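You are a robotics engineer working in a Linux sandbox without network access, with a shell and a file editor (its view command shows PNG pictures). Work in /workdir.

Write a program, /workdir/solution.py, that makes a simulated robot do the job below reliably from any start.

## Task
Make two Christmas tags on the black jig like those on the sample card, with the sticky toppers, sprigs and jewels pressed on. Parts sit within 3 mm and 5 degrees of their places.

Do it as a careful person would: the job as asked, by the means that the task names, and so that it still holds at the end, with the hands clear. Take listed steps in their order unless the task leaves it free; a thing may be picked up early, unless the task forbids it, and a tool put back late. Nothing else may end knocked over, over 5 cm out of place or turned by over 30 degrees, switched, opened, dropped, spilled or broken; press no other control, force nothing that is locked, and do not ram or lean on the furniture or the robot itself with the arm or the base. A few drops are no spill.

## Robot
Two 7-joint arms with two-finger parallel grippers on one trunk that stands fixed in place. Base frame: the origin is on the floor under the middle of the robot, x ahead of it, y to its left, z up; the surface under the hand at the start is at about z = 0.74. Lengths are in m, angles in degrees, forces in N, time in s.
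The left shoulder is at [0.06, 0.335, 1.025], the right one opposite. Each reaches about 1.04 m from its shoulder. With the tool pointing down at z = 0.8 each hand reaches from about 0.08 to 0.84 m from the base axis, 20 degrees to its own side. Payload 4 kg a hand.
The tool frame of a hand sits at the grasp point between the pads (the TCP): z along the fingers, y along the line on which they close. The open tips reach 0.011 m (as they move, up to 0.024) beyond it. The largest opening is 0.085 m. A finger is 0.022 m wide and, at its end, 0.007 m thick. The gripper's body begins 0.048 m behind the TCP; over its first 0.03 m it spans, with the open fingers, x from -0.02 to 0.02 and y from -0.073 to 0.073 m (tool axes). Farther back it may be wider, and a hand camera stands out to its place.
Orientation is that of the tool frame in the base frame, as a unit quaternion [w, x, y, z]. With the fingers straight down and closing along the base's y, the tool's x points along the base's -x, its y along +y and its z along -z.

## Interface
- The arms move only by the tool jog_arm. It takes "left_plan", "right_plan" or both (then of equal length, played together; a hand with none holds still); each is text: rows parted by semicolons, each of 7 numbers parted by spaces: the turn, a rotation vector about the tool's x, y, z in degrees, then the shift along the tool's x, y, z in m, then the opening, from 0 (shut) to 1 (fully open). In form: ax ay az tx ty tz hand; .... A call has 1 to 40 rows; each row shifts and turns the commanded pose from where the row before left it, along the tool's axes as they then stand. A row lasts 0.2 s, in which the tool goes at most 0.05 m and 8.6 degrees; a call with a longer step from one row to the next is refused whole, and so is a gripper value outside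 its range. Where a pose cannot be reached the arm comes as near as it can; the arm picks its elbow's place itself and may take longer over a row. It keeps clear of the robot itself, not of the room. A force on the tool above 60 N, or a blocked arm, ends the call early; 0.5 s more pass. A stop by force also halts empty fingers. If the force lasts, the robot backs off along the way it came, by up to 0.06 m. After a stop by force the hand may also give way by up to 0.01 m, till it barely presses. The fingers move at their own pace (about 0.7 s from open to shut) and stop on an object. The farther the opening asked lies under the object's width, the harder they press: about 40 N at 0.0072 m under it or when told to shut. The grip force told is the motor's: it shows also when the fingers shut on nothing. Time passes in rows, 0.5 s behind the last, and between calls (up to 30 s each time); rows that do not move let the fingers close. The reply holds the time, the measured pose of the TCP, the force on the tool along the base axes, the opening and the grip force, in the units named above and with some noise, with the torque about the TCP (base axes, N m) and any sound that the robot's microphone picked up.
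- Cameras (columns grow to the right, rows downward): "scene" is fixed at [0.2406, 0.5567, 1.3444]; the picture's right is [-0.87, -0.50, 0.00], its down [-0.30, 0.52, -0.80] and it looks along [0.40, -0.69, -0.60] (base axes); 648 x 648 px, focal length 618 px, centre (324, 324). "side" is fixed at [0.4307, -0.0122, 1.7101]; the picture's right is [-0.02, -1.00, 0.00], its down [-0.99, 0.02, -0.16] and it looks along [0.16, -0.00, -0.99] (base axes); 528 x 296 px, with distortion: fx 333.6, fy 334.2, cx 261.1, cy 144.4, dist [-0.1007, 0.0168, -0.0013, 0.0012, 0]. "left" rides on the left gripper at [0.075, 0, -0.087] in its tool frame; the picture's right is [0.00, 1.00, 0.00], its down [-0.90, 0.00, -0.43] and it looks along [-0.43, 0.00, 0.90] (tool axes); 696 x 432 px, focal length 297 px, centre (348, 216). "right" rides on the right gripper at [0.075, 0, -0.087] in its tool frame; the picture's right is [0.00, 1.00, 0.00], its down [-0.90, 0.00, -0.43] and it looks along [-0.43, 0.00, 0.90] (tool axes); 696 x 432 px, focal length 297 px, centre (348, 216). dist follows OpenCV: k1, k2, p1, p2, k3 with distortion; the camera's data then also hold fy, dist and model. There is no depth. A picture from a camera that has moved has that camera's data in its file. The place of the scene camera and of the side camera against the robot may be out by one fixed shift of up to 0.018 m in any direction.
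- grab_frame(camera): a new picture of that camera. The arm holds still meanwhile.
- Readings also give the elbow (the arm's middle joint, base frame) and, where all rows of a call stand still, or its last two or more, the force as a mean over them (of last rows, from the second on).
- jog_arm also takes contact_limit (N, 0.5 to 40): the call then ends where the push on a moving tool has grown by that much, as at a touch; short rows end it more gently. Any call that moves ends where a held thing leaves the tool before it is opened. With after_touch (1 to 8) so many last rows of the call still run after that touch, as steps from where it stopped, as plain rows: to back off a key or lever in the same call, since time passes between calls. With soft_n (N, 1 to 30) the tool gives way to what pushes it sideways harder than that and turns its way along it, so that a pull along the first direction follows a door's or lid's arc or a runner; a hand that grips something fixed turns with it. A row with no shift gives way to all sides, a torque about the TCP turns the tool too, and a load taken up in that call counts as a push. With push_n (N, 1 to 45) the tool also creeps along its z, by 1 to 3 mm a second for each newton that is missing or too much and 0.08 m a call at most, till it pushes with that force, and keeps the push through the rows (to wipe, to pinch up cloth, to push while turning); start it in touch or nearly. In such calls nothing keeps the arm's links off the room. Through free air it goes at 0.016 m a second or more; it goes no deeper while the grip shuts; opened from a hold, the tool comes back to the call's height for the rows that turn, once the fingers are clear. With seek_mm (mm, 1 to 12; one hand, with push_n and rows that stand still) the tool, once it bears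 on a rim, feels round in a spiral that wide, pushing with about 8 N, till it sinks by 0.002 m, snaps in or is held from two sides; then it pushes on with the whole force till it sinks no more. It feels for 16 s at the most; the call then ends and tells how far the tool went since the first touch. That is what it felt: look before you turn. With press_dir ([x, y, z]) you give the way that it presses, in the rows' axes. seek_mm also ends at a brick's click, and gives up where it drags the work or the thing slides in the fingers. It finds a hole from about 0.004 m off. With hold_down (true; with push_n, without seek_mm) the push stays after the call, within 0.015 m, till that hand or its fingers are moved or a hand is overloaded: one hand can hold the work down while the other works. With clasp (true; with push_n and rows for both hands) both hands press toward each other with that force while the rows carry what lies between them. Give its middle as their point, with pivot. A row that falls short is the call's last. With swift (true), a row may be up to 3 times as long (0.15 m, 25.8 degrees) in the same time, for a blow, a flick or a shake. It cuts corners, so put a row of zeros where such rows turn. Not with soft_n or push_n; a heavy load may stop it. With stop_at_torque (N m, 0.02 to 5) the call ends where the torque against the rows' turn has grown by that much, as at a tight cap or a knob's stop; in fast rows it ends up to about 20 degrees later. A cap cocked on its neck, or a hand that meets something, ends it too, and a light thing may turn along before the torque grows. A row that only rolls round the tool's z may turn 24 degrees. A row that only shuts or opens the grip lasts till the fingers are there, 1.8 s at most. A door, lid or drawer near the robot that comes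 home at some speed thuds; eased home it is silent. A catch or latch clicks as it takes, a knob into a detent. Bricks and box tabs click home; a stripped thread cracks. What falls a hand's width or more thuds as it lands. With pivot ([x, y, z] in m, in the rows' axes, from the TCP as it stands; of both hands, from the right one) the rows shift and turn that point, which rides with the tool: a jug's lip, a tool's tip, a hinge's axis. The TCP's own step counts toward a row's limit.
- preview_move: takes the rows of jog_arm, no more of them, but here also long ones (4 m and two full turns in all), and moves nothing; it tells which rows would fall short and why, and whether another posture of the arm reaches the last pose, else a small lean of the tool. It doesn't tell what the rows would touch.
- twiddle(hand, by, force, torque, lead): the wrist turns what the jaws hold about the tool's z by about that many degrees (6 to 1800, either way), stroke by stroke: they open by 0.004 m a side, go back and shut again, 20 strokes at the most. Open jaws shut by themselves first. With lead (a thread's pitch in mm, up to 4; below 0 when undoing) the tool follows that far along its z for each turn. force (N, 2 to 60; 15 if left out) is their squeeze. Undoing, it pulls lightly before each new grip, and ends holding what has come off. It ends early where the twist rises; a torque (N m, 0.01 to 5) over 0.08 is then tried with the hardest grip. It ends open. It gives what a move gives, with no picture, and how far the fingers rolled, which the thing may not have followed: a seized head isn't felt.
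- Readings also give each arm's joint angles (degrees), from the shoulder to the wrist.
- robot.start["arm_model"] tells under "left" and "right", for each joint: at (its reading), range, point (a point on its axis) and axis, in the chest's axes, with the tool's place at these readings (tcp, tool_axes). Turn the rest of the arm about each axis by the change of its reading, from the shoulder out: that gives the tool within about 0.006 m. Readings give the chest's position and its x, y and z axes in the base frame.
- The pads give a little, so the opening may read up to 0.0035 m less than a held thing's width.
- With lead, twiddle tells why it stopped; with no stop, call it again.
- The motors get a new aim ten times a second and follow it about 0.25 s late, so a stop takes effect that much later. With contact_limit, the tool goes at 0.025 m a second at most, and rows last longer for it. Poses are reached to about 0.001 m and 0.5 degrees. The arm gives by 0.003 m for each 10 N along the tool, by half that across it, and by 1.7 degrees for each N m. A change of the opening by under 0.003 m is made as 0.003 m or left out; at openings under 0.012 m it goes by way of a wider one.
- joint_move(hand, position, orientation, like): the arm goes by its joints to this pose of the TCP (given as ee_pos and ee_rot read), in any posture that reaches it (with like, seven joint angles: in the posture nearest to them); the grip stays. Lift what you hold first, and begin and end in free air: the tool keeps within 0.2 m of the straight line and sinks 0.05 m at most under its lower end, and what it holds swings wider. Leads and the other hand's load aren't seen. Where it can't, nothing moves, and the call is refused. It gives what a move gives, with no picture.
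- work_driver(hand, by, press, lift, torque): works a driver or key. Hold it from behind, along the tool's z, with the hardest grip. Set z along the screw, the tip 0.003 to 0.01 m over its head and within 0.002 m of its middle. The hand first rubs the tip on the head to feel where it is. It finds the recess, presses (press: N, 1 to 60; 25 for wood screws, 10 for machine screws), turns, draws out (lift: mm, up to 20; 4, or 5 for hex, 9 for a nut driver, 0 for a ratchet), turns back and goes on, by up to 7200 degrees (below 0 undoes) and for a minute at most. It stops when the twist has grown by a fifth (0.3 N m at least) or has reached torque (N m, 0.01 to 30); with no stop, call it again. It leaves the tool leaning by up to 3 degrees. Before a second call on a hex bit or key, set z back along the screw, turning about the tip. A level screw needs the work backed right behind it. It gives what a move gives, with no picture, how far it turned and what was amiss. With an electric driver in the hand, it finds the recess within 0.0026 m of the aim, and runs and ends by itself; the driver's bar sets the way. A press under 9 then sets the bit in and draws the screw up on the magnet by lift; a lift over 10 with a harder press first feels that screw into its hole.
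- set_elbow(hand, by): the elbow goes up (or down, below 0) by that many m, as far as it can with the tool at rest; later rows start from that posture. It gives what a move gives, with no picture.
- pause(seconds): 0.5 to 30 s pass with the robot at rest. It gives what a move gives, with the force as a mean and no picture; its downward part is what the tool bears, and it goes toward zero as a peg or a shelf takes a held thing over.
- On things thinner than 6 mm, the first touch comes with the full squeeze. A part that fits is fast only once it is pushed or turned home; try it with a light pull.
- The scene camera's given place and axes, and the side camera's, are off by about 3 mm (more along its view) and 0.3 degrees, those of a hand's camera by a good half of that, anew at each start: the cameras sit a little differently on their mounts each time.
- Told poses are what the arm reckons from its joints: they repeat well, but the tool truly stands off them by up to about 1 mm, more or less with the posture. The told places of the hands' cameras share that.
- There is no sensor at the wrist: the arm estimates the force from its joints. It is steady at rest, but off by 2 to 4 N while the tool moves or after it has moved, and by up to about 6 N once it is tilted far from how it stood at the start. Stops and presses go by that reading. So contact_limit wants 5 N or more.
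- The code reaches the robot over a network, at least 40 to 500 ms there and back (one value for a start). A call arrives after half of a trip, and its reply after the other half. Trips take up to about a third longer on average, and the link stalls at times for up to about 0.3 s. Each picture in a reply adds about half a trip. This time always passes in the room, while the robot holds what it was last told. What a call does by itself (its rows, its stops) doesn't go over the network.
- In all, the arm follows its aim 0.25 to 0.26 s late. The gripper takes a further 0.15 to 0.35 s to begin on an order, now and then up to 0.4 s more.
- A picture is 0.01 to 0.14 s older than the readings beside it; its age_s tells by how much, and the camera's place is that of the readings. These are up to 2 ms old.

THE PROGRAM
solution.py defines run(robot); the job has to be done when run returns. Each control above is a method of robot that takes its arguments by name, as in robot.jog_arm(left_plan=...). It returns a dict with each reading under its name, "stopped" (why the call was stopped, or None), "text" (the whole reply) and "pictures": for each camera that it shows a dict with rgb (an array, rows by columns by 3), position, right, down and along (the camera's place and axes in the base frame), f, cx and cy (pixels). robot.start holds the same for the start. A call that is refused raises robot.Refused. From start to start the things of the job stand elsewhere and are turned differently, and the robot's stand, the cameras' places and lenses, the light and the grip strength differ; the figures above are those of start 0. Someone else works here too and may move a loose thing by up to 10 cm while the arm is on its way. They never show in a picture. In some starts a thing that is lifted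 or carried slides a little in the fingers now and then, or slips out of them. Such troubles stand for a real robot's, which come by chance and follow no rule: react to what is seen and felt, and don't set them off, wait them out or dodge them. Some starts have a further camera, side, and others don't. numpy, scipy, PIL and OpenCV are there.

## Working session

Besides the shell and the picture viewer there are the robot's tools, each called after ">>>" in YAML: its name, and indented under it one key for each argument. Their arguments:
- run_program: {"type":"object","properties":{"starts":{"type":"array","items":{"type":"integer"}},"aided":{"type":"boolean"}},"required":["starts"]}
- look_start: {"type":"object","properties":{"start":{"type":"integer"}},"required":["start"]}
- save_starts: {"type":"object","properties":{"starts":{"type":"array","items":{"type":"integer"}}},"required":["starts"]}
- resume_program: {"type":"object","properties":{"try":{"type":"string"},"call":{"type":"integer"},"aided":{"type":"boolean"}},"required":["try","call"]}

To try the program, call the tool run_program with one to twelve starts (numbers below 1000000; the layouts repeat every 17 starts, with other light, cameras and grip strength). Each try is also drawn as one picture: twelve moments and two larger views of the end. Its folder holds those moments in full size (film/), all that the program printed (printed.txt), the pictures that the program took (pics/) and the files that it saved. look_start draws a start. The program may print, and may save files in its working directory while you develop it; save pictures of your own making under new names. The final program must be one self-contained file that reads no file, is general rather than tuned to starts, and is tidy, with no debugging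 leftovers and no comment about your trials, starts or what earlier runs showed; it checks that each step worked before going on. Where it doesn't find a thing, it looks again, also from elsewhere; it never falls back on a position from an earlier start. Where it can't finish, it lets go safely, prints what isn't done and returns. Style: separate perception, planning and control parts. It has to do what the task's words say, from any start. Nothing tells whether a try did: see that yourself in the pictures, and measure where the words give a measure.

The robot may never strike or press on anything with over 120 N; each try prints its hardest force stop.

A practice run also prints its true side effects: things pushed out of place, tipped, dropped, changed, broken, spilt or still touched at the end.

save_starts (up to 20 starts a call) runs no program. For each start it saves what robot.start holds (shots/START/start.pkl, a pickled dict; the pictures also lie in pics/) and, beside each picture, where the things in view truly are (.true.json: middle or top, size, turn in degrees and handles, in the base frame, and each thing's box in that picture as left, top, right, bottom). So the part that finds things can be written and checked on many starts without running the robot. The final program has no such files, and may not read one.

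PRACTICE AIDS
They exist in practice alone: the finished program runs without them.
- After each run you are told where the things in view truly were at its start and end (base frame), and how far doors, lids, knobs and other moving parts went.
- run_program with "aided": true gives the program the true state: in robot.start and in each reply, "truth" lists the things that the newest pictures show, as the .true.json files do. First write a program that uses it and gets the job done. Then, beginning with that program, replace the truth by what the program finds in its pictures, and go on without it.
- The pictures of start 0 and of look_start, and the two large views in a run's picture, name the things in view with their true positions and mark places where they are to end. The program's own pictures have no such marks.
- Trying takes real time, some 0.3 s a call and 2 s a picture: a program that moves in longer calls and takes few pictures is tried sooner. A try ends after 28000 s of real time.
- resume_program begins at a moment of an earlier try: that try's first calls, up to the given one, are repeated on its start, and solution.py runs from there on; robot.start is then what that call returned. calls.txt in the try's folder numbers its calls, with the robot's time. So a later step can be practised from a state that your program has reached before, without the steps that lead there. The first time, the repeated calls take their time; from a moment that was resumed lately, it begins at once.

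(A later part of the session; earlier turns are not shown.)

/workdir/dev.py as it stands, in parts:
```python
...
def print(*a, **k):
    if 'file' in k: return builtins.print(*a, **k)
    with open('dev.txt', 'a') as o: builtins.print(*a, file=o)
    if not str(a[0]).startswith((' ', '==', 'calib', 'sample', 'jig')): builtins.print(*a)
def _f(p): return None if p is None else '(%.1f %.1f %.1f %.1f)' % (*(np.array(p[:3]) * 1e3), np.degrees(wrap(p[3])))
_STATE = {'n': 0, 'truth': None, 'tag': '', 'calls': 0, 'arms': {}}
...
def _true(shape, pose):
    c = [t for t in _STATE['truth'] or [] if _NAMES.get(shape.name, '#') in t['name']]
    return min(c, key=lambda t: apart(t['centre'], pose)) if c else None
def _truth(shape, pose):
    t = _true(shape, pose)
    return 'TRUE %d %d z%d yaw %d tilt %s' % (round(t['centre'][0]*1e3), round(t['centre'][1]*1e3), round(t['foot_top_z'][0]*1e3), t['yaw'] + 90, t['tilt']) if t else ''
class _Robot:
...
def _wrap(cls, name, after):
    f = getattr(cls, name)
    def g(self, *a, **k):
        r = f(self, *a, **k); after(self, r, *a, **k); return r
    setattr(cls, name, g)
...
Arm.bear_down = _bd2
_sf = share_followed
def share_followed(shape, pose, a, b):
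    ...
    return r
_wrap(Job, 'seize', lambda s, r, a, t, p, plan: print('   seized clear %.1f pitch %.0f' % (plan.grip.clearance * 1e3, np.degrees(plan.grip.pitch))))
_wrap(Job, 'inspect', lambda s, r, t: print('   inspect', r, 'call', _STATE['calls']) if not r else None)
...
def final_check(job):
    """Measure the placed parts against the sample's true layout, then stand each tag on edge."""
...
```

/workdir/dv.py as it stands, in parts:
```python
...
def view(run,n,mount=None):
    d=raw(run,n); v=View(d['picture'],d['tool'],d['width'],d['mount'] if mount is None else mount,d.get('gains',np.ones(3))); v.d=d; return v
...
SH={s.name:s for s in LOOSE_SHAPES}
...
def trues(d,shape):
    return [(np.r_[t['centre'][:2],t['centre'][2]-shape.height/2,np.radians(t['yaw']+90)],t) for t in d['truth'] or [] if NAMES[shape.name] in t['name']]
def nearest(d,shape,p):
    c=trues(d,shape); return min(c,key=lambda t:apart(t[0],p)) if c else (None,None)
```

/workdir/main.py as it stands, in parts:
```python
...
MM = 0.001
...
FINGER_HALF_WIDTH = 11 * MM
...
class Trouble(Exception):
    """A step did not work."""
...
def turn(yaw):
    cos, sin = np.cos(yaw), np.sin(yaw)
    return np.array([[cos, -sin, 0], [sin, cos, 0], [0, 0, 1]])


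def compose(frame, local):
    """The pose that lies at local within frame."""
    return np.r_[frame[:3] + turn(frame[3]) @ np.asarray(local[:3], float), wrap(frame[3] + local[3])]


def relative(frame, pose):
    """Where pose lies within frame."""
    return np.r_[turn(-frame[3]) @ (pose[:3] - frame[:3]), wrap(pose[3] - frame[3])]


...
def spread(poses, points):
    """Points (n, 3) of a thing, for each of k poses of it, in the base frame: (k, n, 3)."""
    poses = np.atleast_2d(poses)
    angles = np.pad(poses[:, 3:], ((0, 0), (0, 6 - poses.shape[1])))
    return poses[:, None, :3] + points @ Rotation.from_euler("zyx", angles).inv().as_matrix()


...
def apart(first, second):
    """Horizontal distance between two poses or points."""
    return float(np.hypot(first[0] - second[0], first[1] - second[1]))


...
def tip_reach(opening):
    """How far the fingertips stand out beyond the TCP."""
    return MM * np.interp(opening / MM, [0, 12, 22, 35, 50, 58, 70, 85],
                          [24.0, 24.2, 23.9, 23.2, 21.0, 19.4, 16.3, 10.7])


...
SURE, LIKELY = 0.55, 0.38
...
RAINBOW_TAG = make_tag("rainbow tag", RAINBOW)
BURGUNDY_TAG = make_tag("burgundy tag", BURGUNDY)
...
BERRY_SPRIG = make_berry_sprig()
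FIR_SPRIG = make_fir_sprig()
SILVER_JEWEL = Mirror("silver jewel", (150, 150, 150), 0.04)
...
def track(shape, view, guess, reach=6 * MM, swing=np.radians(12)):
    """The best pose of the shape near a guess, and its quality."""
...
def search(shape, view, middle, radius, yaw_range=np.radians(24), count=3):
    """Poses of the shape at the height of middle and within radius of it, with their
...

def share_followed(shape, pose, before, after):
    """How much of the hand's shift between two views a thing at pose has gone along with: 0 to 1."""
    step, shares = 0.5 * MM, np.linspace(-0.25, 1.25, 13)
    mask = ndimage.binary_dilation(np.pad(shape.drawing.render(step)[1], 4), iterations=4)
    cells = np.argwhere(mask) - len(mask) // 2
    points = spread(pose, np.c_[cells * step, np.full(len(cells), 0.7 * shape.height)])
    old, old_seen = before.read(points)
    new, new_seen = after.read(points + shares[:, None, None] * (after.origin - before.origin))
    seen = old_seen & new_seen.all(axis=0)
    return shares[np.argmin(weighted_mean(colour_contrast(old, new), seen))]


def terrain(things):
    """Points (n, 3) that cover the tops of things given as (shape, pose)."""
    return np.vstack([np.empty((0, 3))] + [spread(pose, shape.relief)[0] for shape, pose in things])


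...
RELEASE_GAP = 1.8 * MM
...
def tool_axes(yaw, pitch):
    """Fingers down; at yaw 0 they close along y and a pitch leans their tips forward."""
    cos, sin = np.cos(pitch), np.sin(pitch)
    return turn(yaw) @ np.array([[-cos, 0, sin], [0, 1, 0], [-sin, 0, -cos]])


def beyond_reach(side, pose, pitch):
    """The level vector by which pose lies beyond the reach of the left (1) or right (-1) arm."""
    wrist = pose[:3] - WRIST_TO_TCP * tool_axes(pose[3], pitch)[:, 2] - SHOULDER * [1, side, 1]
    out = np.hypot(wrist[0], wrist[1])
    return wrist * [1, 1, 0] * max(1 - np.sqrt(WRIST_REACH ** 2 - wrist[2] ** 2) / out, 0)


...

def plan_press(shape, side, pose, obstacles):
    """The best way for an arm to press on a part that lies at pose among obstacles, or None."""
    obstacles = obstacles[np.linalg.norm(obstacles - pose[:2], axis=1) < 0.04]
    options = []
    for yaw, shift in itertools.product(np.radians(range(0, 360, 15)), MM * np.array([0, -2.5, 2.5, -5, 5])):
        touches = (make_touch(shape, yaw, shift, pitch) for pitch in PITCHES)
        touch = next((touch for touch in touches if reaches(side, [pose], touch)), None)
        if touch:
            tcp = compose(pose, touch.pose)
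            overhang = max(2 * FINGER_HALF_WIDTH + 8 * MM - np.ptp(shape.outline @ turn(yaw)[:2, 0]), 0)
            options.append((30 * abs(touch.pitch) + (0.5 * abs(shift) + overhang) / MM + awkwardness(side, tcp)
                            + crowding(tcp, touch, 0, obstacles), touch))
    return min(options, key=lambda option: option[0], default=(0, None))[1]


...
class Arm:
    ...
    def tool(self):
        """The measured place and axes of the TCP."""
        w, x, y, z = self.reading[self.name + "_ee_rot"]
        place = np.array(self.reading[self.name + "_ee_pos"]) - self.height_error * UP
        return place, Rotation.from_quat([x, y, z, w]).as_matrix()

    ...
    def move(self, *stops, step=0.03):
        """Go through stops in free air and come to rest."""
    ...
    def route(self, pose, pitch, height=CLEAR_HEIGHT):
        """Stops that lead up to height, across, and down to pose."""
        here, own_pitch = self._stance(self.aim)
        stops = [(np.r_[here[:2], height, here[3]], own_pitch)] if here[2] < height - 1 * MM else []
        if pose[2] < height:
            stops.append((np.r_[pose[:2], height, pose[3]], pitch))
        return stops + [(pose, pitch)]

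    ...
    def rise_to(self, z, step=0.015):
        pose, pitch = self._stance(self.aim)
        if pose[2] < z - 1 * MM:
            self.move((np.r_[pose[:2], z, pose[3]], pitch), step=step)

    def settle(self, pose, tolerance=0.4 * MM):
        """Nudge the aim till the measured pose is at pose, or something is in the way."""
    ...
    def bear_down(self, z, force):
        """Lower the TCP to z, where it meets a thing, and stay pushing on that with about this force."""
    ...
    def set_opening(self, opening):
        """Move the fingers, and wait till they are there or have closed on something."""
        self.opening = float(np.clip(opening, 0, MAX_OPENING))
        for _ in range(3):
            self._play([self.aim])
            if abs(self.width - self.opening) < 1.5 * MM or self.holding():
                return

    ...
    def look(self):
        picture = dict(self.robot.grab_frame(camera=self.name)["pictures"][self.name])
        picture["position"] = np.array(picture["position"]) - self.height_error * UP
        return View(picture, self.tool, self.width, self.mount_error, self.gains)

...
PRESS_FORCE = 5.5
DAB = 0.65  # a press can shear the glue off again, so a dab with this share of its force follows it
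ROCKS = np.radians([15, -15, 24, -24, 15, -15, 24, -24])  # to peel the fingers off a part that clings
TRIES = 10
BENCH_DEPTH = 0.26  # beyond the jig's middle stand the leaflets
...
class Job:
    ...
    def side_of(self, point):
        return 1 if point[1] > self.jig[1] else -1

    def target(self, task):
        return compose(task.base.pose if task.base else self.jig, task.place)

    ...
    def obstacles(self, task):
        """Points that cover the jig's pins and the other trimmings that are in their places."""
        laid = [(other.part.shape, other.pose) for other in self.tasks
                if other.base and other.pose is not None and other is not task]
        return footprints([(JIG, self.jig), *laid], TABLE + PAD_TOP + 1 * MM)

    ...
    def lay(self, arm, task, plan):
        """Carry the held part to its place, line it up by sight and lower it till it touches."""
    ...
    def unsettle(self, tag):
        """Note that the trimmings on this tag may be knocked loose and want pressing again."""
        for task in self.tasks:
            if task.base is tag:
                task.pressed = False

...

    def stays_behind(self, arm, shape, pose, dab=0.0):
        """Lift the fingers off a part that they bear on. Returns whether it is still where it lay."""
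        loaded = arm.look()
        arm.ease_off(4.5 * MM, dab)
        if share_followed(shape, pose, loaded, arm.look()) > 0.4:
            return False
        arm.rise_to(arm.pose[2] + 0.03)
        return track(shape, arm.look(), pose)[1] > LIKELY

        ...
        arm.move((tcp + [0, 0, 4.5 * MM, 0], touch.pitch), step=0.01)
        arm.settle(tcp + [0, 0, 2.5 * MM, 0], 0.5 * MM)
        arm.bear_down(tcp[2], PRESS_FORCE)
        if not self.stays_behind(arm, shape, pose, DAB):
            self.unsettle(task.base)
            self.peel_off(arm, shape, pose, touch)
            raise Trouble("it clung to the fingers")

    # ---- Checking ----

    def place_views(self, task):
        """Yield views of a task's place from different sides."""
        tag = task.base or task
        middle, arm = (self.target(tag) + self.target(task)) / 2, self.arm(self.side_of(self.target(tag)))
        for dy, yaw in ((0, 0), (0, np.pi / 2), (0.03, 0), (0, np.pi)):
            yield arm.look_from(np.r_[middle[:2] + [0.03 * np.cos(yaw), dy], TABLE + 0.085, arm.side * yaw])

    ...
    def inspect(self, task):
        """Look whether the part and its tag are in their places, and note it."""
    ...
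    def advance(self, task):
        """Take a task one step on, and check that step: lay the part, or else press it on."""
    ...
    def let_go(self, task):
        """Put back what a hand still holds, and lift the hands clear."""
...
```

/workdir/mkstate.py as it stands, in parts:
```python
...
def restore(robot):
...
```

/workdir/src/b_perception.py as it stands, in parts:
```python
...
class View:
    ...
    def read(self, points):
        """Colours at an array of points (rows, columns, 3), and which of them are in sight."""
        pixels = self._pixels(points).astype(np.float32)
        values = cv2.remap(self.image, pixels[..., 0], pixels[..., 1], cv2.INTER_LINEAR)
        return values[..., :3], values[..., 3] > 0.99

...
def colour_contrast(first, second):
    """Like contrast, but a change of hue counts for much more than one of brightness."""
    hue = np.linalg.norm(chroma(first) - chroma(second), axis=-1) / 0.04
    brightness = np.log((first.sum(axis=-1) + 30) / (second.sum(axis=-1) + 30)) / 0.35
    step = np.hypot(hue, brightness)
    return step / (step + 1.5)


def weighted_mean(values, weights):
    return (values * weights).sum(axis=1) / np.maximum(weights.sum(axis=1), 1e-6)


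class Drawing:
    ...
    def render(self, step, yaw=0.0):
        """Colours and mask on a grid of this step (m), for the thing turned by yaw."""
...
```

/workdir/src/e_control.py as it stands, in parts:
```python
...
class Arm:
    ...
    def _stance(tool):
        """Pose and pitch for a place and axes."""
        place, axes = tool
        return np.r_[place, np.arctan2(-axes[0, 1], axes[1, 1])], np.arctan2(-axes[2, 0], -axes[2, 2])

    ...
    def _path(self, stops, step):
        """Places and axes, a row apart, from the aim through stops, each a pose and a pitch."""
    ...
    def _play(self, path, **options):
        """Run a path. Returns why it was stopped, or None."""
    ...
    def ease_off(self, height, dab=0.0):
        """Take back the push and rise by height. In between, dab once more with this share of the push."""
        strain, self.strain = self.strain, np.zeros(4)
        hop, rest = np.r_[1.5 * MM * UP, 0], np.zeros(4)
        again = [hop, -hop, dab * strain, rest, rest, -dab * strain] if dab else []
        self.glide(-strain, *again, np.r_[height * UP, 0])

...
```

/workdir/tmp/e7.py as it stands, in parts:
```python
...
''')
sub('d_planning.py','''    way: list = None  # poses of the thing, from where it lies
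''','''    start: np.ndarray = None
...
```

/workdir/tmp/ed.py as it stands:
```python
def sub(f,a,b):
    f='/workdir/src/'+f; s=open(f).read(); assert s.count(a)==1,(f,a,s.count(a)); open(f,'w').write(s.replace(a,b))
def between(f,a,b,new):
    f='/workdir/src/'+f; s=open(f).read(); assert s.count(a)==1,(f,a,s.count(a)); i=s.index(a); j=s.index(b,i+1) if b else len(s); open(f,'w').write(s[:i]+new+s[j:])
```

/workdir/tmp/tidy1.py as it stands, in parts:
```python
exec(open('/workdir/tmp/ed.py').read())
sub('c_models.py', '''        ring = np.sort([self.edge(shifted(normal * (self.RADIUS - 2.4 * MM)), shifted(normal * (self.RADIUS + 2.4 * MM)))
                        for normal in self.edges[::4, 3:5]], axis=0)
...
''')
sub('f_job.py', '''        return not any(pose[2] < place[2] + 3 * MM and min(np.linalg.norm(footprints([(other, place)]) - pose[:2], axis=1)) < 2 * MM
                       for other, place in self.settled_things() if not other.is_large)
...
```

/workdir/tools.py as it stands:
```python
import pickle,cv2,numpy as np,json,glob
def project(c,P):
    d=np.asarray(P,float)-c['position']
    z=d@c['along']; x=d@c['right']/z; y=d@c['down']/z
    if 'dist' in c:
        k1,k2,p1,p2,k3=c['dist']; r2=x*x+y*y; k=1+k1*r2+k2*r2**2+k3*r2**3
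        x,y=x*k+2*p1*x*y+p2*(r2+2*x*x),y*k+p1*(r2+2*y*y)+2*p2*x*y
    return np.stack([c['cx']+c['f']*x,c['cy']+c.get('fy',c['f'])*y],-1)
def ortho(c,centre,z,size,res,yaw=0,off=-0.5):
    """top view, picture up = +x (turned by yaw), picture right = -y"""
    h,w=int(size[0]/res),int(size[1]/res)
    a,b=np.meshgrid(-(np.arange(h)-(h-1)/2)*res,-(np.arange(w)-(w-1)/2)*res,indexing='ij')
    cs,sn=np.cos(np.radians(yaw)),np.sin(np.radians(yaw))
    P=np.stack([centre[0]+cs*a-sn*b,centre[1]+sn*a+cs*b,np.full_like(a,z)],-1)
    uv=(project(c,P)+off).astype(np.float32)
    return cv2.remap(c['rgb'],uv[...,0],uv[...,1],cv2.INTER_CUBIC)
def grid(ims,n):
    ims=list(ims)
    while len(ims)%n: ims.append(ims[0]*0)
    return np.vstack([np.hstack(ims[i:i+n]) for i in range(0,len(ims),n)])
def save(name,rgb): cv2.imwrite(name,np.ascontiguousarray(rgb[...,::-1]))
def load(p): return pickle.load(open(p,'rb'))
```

```bash
cd /workdir && cat > tmp/e60.py <<'EOF'
exec(open('/workdir/tmp/ed.py').read())
between('e_control.py', '    def rock(self, angle, edge):', '    def ease_off(', '''    def _sway(self, stops):
        if not any(beyond_reach(self.side, *stop).any() for stop in stops):
            self._play(self._path(stops, 3 * MM))

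    def rock(self, angle, edge):
        """Pitch the hand about the line across its fingertips that lies edge from their middle."""
        aim, pitch = self._stance(self.aim)
        pivot = np.array([np.sign(angle) * edge, 0, tip_reach(self.width)])
        self._sway([(aim + np.r_[(self.aim[1] - tool_axes(aim[3], other)) @ pivot, 0], other)
                    for other in np.linspace(pitch, pitch + angle, 6)[1:]])

    def twist(self, angle, pivot):
        """Turn the hand about the upright line through pivot, away from the wrist's stop and back."""
        aim, pitch = self._stance(self.aim)
        local = relative(pivot, self.pose) + relative(pivot, aim) * [0, 0, 1, 0] - relative(pivot, self.pose) * [0, 0, 1, 0]
        self._sway([(compose(pivot + [0, 0, 0, self.side * angle * share], local), pitch)
                    for share in 1 - np.abs(np.linspace(-1, 1, 13)[1:])])

''')
EOF
sed -n '/def bear_down/,/def rock/p' src/e_control.py | head -3
```

```text
    def bear_down(self, z, force):
        """Lower the TCP to z, where it meets a thing, and stay pushing on that with about this force."""
        way = np.r_[turn(bearing(self.side, self.pose)) @ [-self.PUSH_LEAN, 0, -1], 0]
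```

```bash
cd /workdir && cat > tmp/e60.py <<'EOF'
exec(open('/workdir/tmp/ed.py').read())
between('e_control.py', '    def rock(self, angle, edge):', '    def ease_off(', '''    def _sway(self, stops):
        if not any(beyond_reach(self.side, *stop).any() for stop in stops):
            self._play(self._path(stops, 3 * MM))

    def rock(self, angle, edge):
        """Pitch the hand about the line across its fingertips that lies edge from their middle."""
        aim, pitch = self._stance(self.aim)
        pivot = np.array([np.sign(angle) * edge, 0, tip_reach(self.width)])
        self._sway([(aim + np.r_[(self.aim[1] - tool_axes(aim[3], other)) @ pivot, 0], other)
                    for other in np.linspace(pitch, pitch + angle, 6)[1:]])

    def twist(self, angle, pivot):
        """Turn the hand about the upright line through pivot, away from the wrist's stop and back."""
        aim, pitch = self._stance(self.aim)
        lever, yaws = (self.pose - pivot)[:3], self.side * angle * (1 - np.abs(np.linspace(-1, 1, 13)[1:]))
        self._sway([(aim + np.r_[turn(yaw) @ lever - lever, yaw], pitch) for yaw in yaws])

''')
sub('d_planning.py', '''def plan_press(shape''', '''def overlook(pose, touch):
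    """The pose from which the hand sees, past its fingers, a part that it touches at pose."""
    return compose(compose(pose, touch.pose), [0.018 * (touch.pitch < 0), 0, 0.035, 0])


def plan_press(shape''')
sub('f_job.py', '''ROCKS = np.radians([15, -15, 24, -24, 15, -15, 24, -24])  # to peel the fingers off a part that clings
''', '''PEELS = np.radians([(15, 0), (-15, 0), (0, 25), (24, 0), (0, 40), (-24, 0), (0, 60)] * 2)  # rocks and twists
''')
between('f_job.py', '    def stays_behind(', '    # ---- Checking', '''    def stays_behind(self, arm, shape, pose, touch, dab=0.0):
        """Lift the fingers off a part that they bear on. Returns whether it is still where it lay."""
        loaded = arm.look()
        arm.ease_off(4.5 * MM, dab)
        if share_followed(shape, pose, loaded, arm.look()) > 0.6:
            return False
        arm.move((overlook(pose, touch), touch.pitch), step=0.01)
        return track(shape, arm.look(), pose)[1] > LIKELY

    def peel_off(self, arm, shape, pose, touch):
        """Free the fingers from a part that they have lifted: put it back, then rock or twist them on its top."""
        tcp = compose(pose, touch.pose)
        top = tcp + [0, 0, shape.height - touch.clearance, 0]
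        if arm.width > touch.width + 1 * MM:
            arm.move((tcp, touch.pitch), step=4 * MM)
            arm.set_opening(arm.width + 2 * RELEASE_GAP)
        for rock, twist in PEELS:
            arm.move((top + [0, 0, 1.5 * MM, 0], touch.pitch), step=4 * MM)
            arm.set_opening(0)
            arm.bear_down(top[2], 9)
            if rock:
                arm.rock(rock, min(shape.radius / 2, FINGER_HALF_WIDTH))
            else:
                arm.twist(twist, pose)
            if self.stays_behind(arm, shape, pose, touch):
                return

    def press_on(self, task):
        """Press a laid trimming onto its tag from above, and see to it that it stays behind."""
        shape, arm = task.part.shape, self.arm(self.side_of(task.base.pose))
        touch = plan_press(shape, arm.side, task.pose, self.obstacles(task))
        if touch is None:
            raise Trouble("it is out of reach")
        above = overlook(task.pose, touch)
        arm.rise_to(above[2])
        arm.set_opening(0)  # a narrow opening comes out truest from shut
        arm.opening = touch.width
        arm.move(*arm.route(above, touch.pitch, above[2]))
        pose, quality = track(shape, arm.look(), task.pose)
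        if quality < LIKELY:
            raise Trouble("it is not seen where it was laid")
        tcp = compose(pose, touch.pose)
        arm.move((tcp + [0, 0, 4.5 * MM, 0], touch.pitch), step=0.01)
        arm.settle(tcp + [0, 0, 2.5 * MM, 0], 0.5 * MM)
        arm.bear_down(tcp[2], PRESS_FORCE)
        if not self.stays_behind(arm, shape, pose, touch, DAB):
            self.unsettle(task.base)
            self.peel_off(arm, shape, pose, touch)
            raise Trouble("it clung to the fingers")

''')
EOF
./py tmp/e60.py; ./build.sh; cat > tmp/x61.py <<'EOF'
import collections
def run(robot):
    global PEELS
    raw = robot; job = restore(_Robot(robot)); arm = job.arms[1]; arm.opening = 0
    base = PEELS.copy(); count = collections.Counter()
    arm.move((np.r_[.644, -.049, .80, arm.pose[3]], 0))
    for task in job.tasks:
        task.laid = True; task.pose = job.target(task) if task.base is None or task.base.pose is not None else None
    silver = [t for t in job.tasks if t.part.shape is SILVER_JEWEL][0]
    PEELS = base[[4, 0, 1, 6]]
    touch = plan_press(SILVER_JEWEL, 1, silver.pose, job.obstacles(silver))
    job.peel_off(arm, SILVER_JEWEL, silver.pose, touch)
    mine = [t for t in job.tasks if t.part.shape in (FIR_SPRIG, BERRY_SPRIG, SILVER_JEWEL)]
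    k = 0
    for it in range(75):
        task = mine[[0, 1, 1, 0, 2][it % 5]]
        PEELS = base[[2, 4, 6, 0, 1, 3, 5]]
        try:
            if it < 5 or task.failures:
                print('inspect', task, job.inspect(task), _f(task.pose is not None and relative(job.target(task), task.pose)) if task.pose is not None else None); task.failures = 0
                if not task.laid: job.advance(task); task.failures = 1; continue
            print('== %s PRESS' % task); count[str(task)] += 1
            job.press_on(task)
        except Trouble as e:
            print(it, task, e); task.failures = 1; job.let_go(task)
    print(count)
EOF
(cat main.py dev.py; ./py mkstate.py 078_start13; cat tmp/x61.py) > solution.py; ./py -c "import solution"
```

```text
(no output)
```

>>> resume_program:
  try: "078_start13"
  call: 322
  aided: true

```text
start 13: the program crashed; ended at 1456 s after 728 calls; force stops 0; side effects: none; picture: runs/080_start13/film.png
truly, at the start (base frame, m): thick rainbow tag middle [0.748, 0.144, 0.763], turned -92.0 degrees; white joy topper middle [0.597, 0.115, 0.765], turned -92.0 degrees; fir sprig middle [0.781, 0.071, 0.765], turned -92.0 degrees; berry sprig middle [0.726, 0.072, 0.765], turned -92.0 degrees; silver jewel middle [0.671, 0.073, 0.765], turned -92.0 degrees; thick burgundy tag middle [0.707, -0.312, 0.763], turned -92.0 degrees; gold joy topper middle [0.558, -0.274, 0.765], turned -92.0 degrees; gold jewel middle [0.744, -0.241, 0.765], turned -92.0 degrees; gold jewel middle [0.689, -0.239, 0.765], turned -92.0 degrees; gold jewel middle [0.634, -0.237, 0.765], turned -92.0 degrees; burgundy trimmings board middle [0.643, -0.277, 0.751], turned -92.0 degrees; red album page middle [0.659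, 0.28, 0.757], turned -90.0 degrees; letter s block middle [0.645, -0.39, 0.752], turned -85.0 degrees; rainbow trimmings board middle [0.682, 0.113, 0.751], turned -92.0 degrees; gold album cover middle [0.745, 0.28, 0.757], turned -90.0 degrees; letter r block middle [0.645, -0.455, 0.752], turned -88.0 degrees
truly, at the end (base frame, m): thick rainbow tag middle [0.675, -0.026, 0.76], turned -74.0 degrees; white joy topper middle [0.671, -0.028, 0.763], turned -74.0 degrees; fir sprig middle [0.702, -0.023, 0.765], turned -72.0 degrees; berry sprig middle [0.631, -0.029, 0.761], turned -75.0 degrees; silver jewel middle [0.647, -0.051, 0.763], turned 31.0 degrees; thick burgundy tag middle [0.675, -0.117, 0.757], turned -90.0 degrees; gold joy topper middle [0.672, -0.117, 0.76], turned -90.0 degrees; gold jewel middle [0.646, -0.135, 0.761], turned -89.0 degrees; gold jewel middle [0.634, -0.111, 0.761], turned -90.0 degrees; gold jewel middle [0.707, -0.102, 0.761], turned -89.0 degrees; rainbow trimmings board middle [0.682, 0.113, 0.751], turned -92.0 degrees; sample card middle [0.835, -0.075, 0.745], turned -90.0 degrees; burgundy trimmings board middle [0.643, -0.277, 0.751], turned -92.0 degrees; red album page middle [0.659, 0.28, 0.757], turned -90.0 degrees; gold album cover middle [0.745, 0.28, 0.757], turned -90.0 degrees; page rest middle [0.745, 0.28, 0.748], turned -90.0 degrees
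inspect berry sprig on the rainbow tag True (0.7 0.1 0.0 0.0)
inspect fir sprig on the rainbow tag True (-0.9 -0.0 0.0 0.0)
inspect fir sprig on the rainbow tag True (-0.5 -0.1 0.0 0.2)
inspect berry sprig on the rainbow tag True (0.6 0.1 0.0 -0.2)
inspect silver jewel on the rainbow tag True (-0.3 1.2 0.0 0.0)
berry sprig CLING followed v152 1.00 TRUE 633 -22 z762 yaw 0 tilt 3
35 berry sprig on the rainbow tag it clung to the fingers
inspect berry sprig on the rainbow tag True (-1.0 0.1 0.0 -0.8)
fir sprig CLING followed v220 -0.25 TRUE 704 -28 z762 yaw 8 tilt 3
fir sprig CLING followed v223 -0.25 TRUE 706 -29 z762 yaw 13 tilt 4
51 fir sprig on the rainbow tag it clung to the fingers
Traceback (most recent call last):
  File "solution.py", line 2293, in run
    print('inspect', task, job.inspect(task), _f(task.pose is not None and relative(job.target(task), task.pose)) if task.pose is not None else None); task.failures = 0
                                                                                    ~~~~~~~~~~^^^^^^
  File "solution.py", line 1594, in target
    return compose(task.base.pose if task.base else self.jig, task.place)
  File "solution.py", line 72, in compose
    return np.r_[frame[:3] + turn(frame[3]) @ np.asarray(local[:3], float), wrap(frame[3] + local[3])]
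                 ~~~~~^^^^
TypeError: 'NoneType' object is not subscriptable
```

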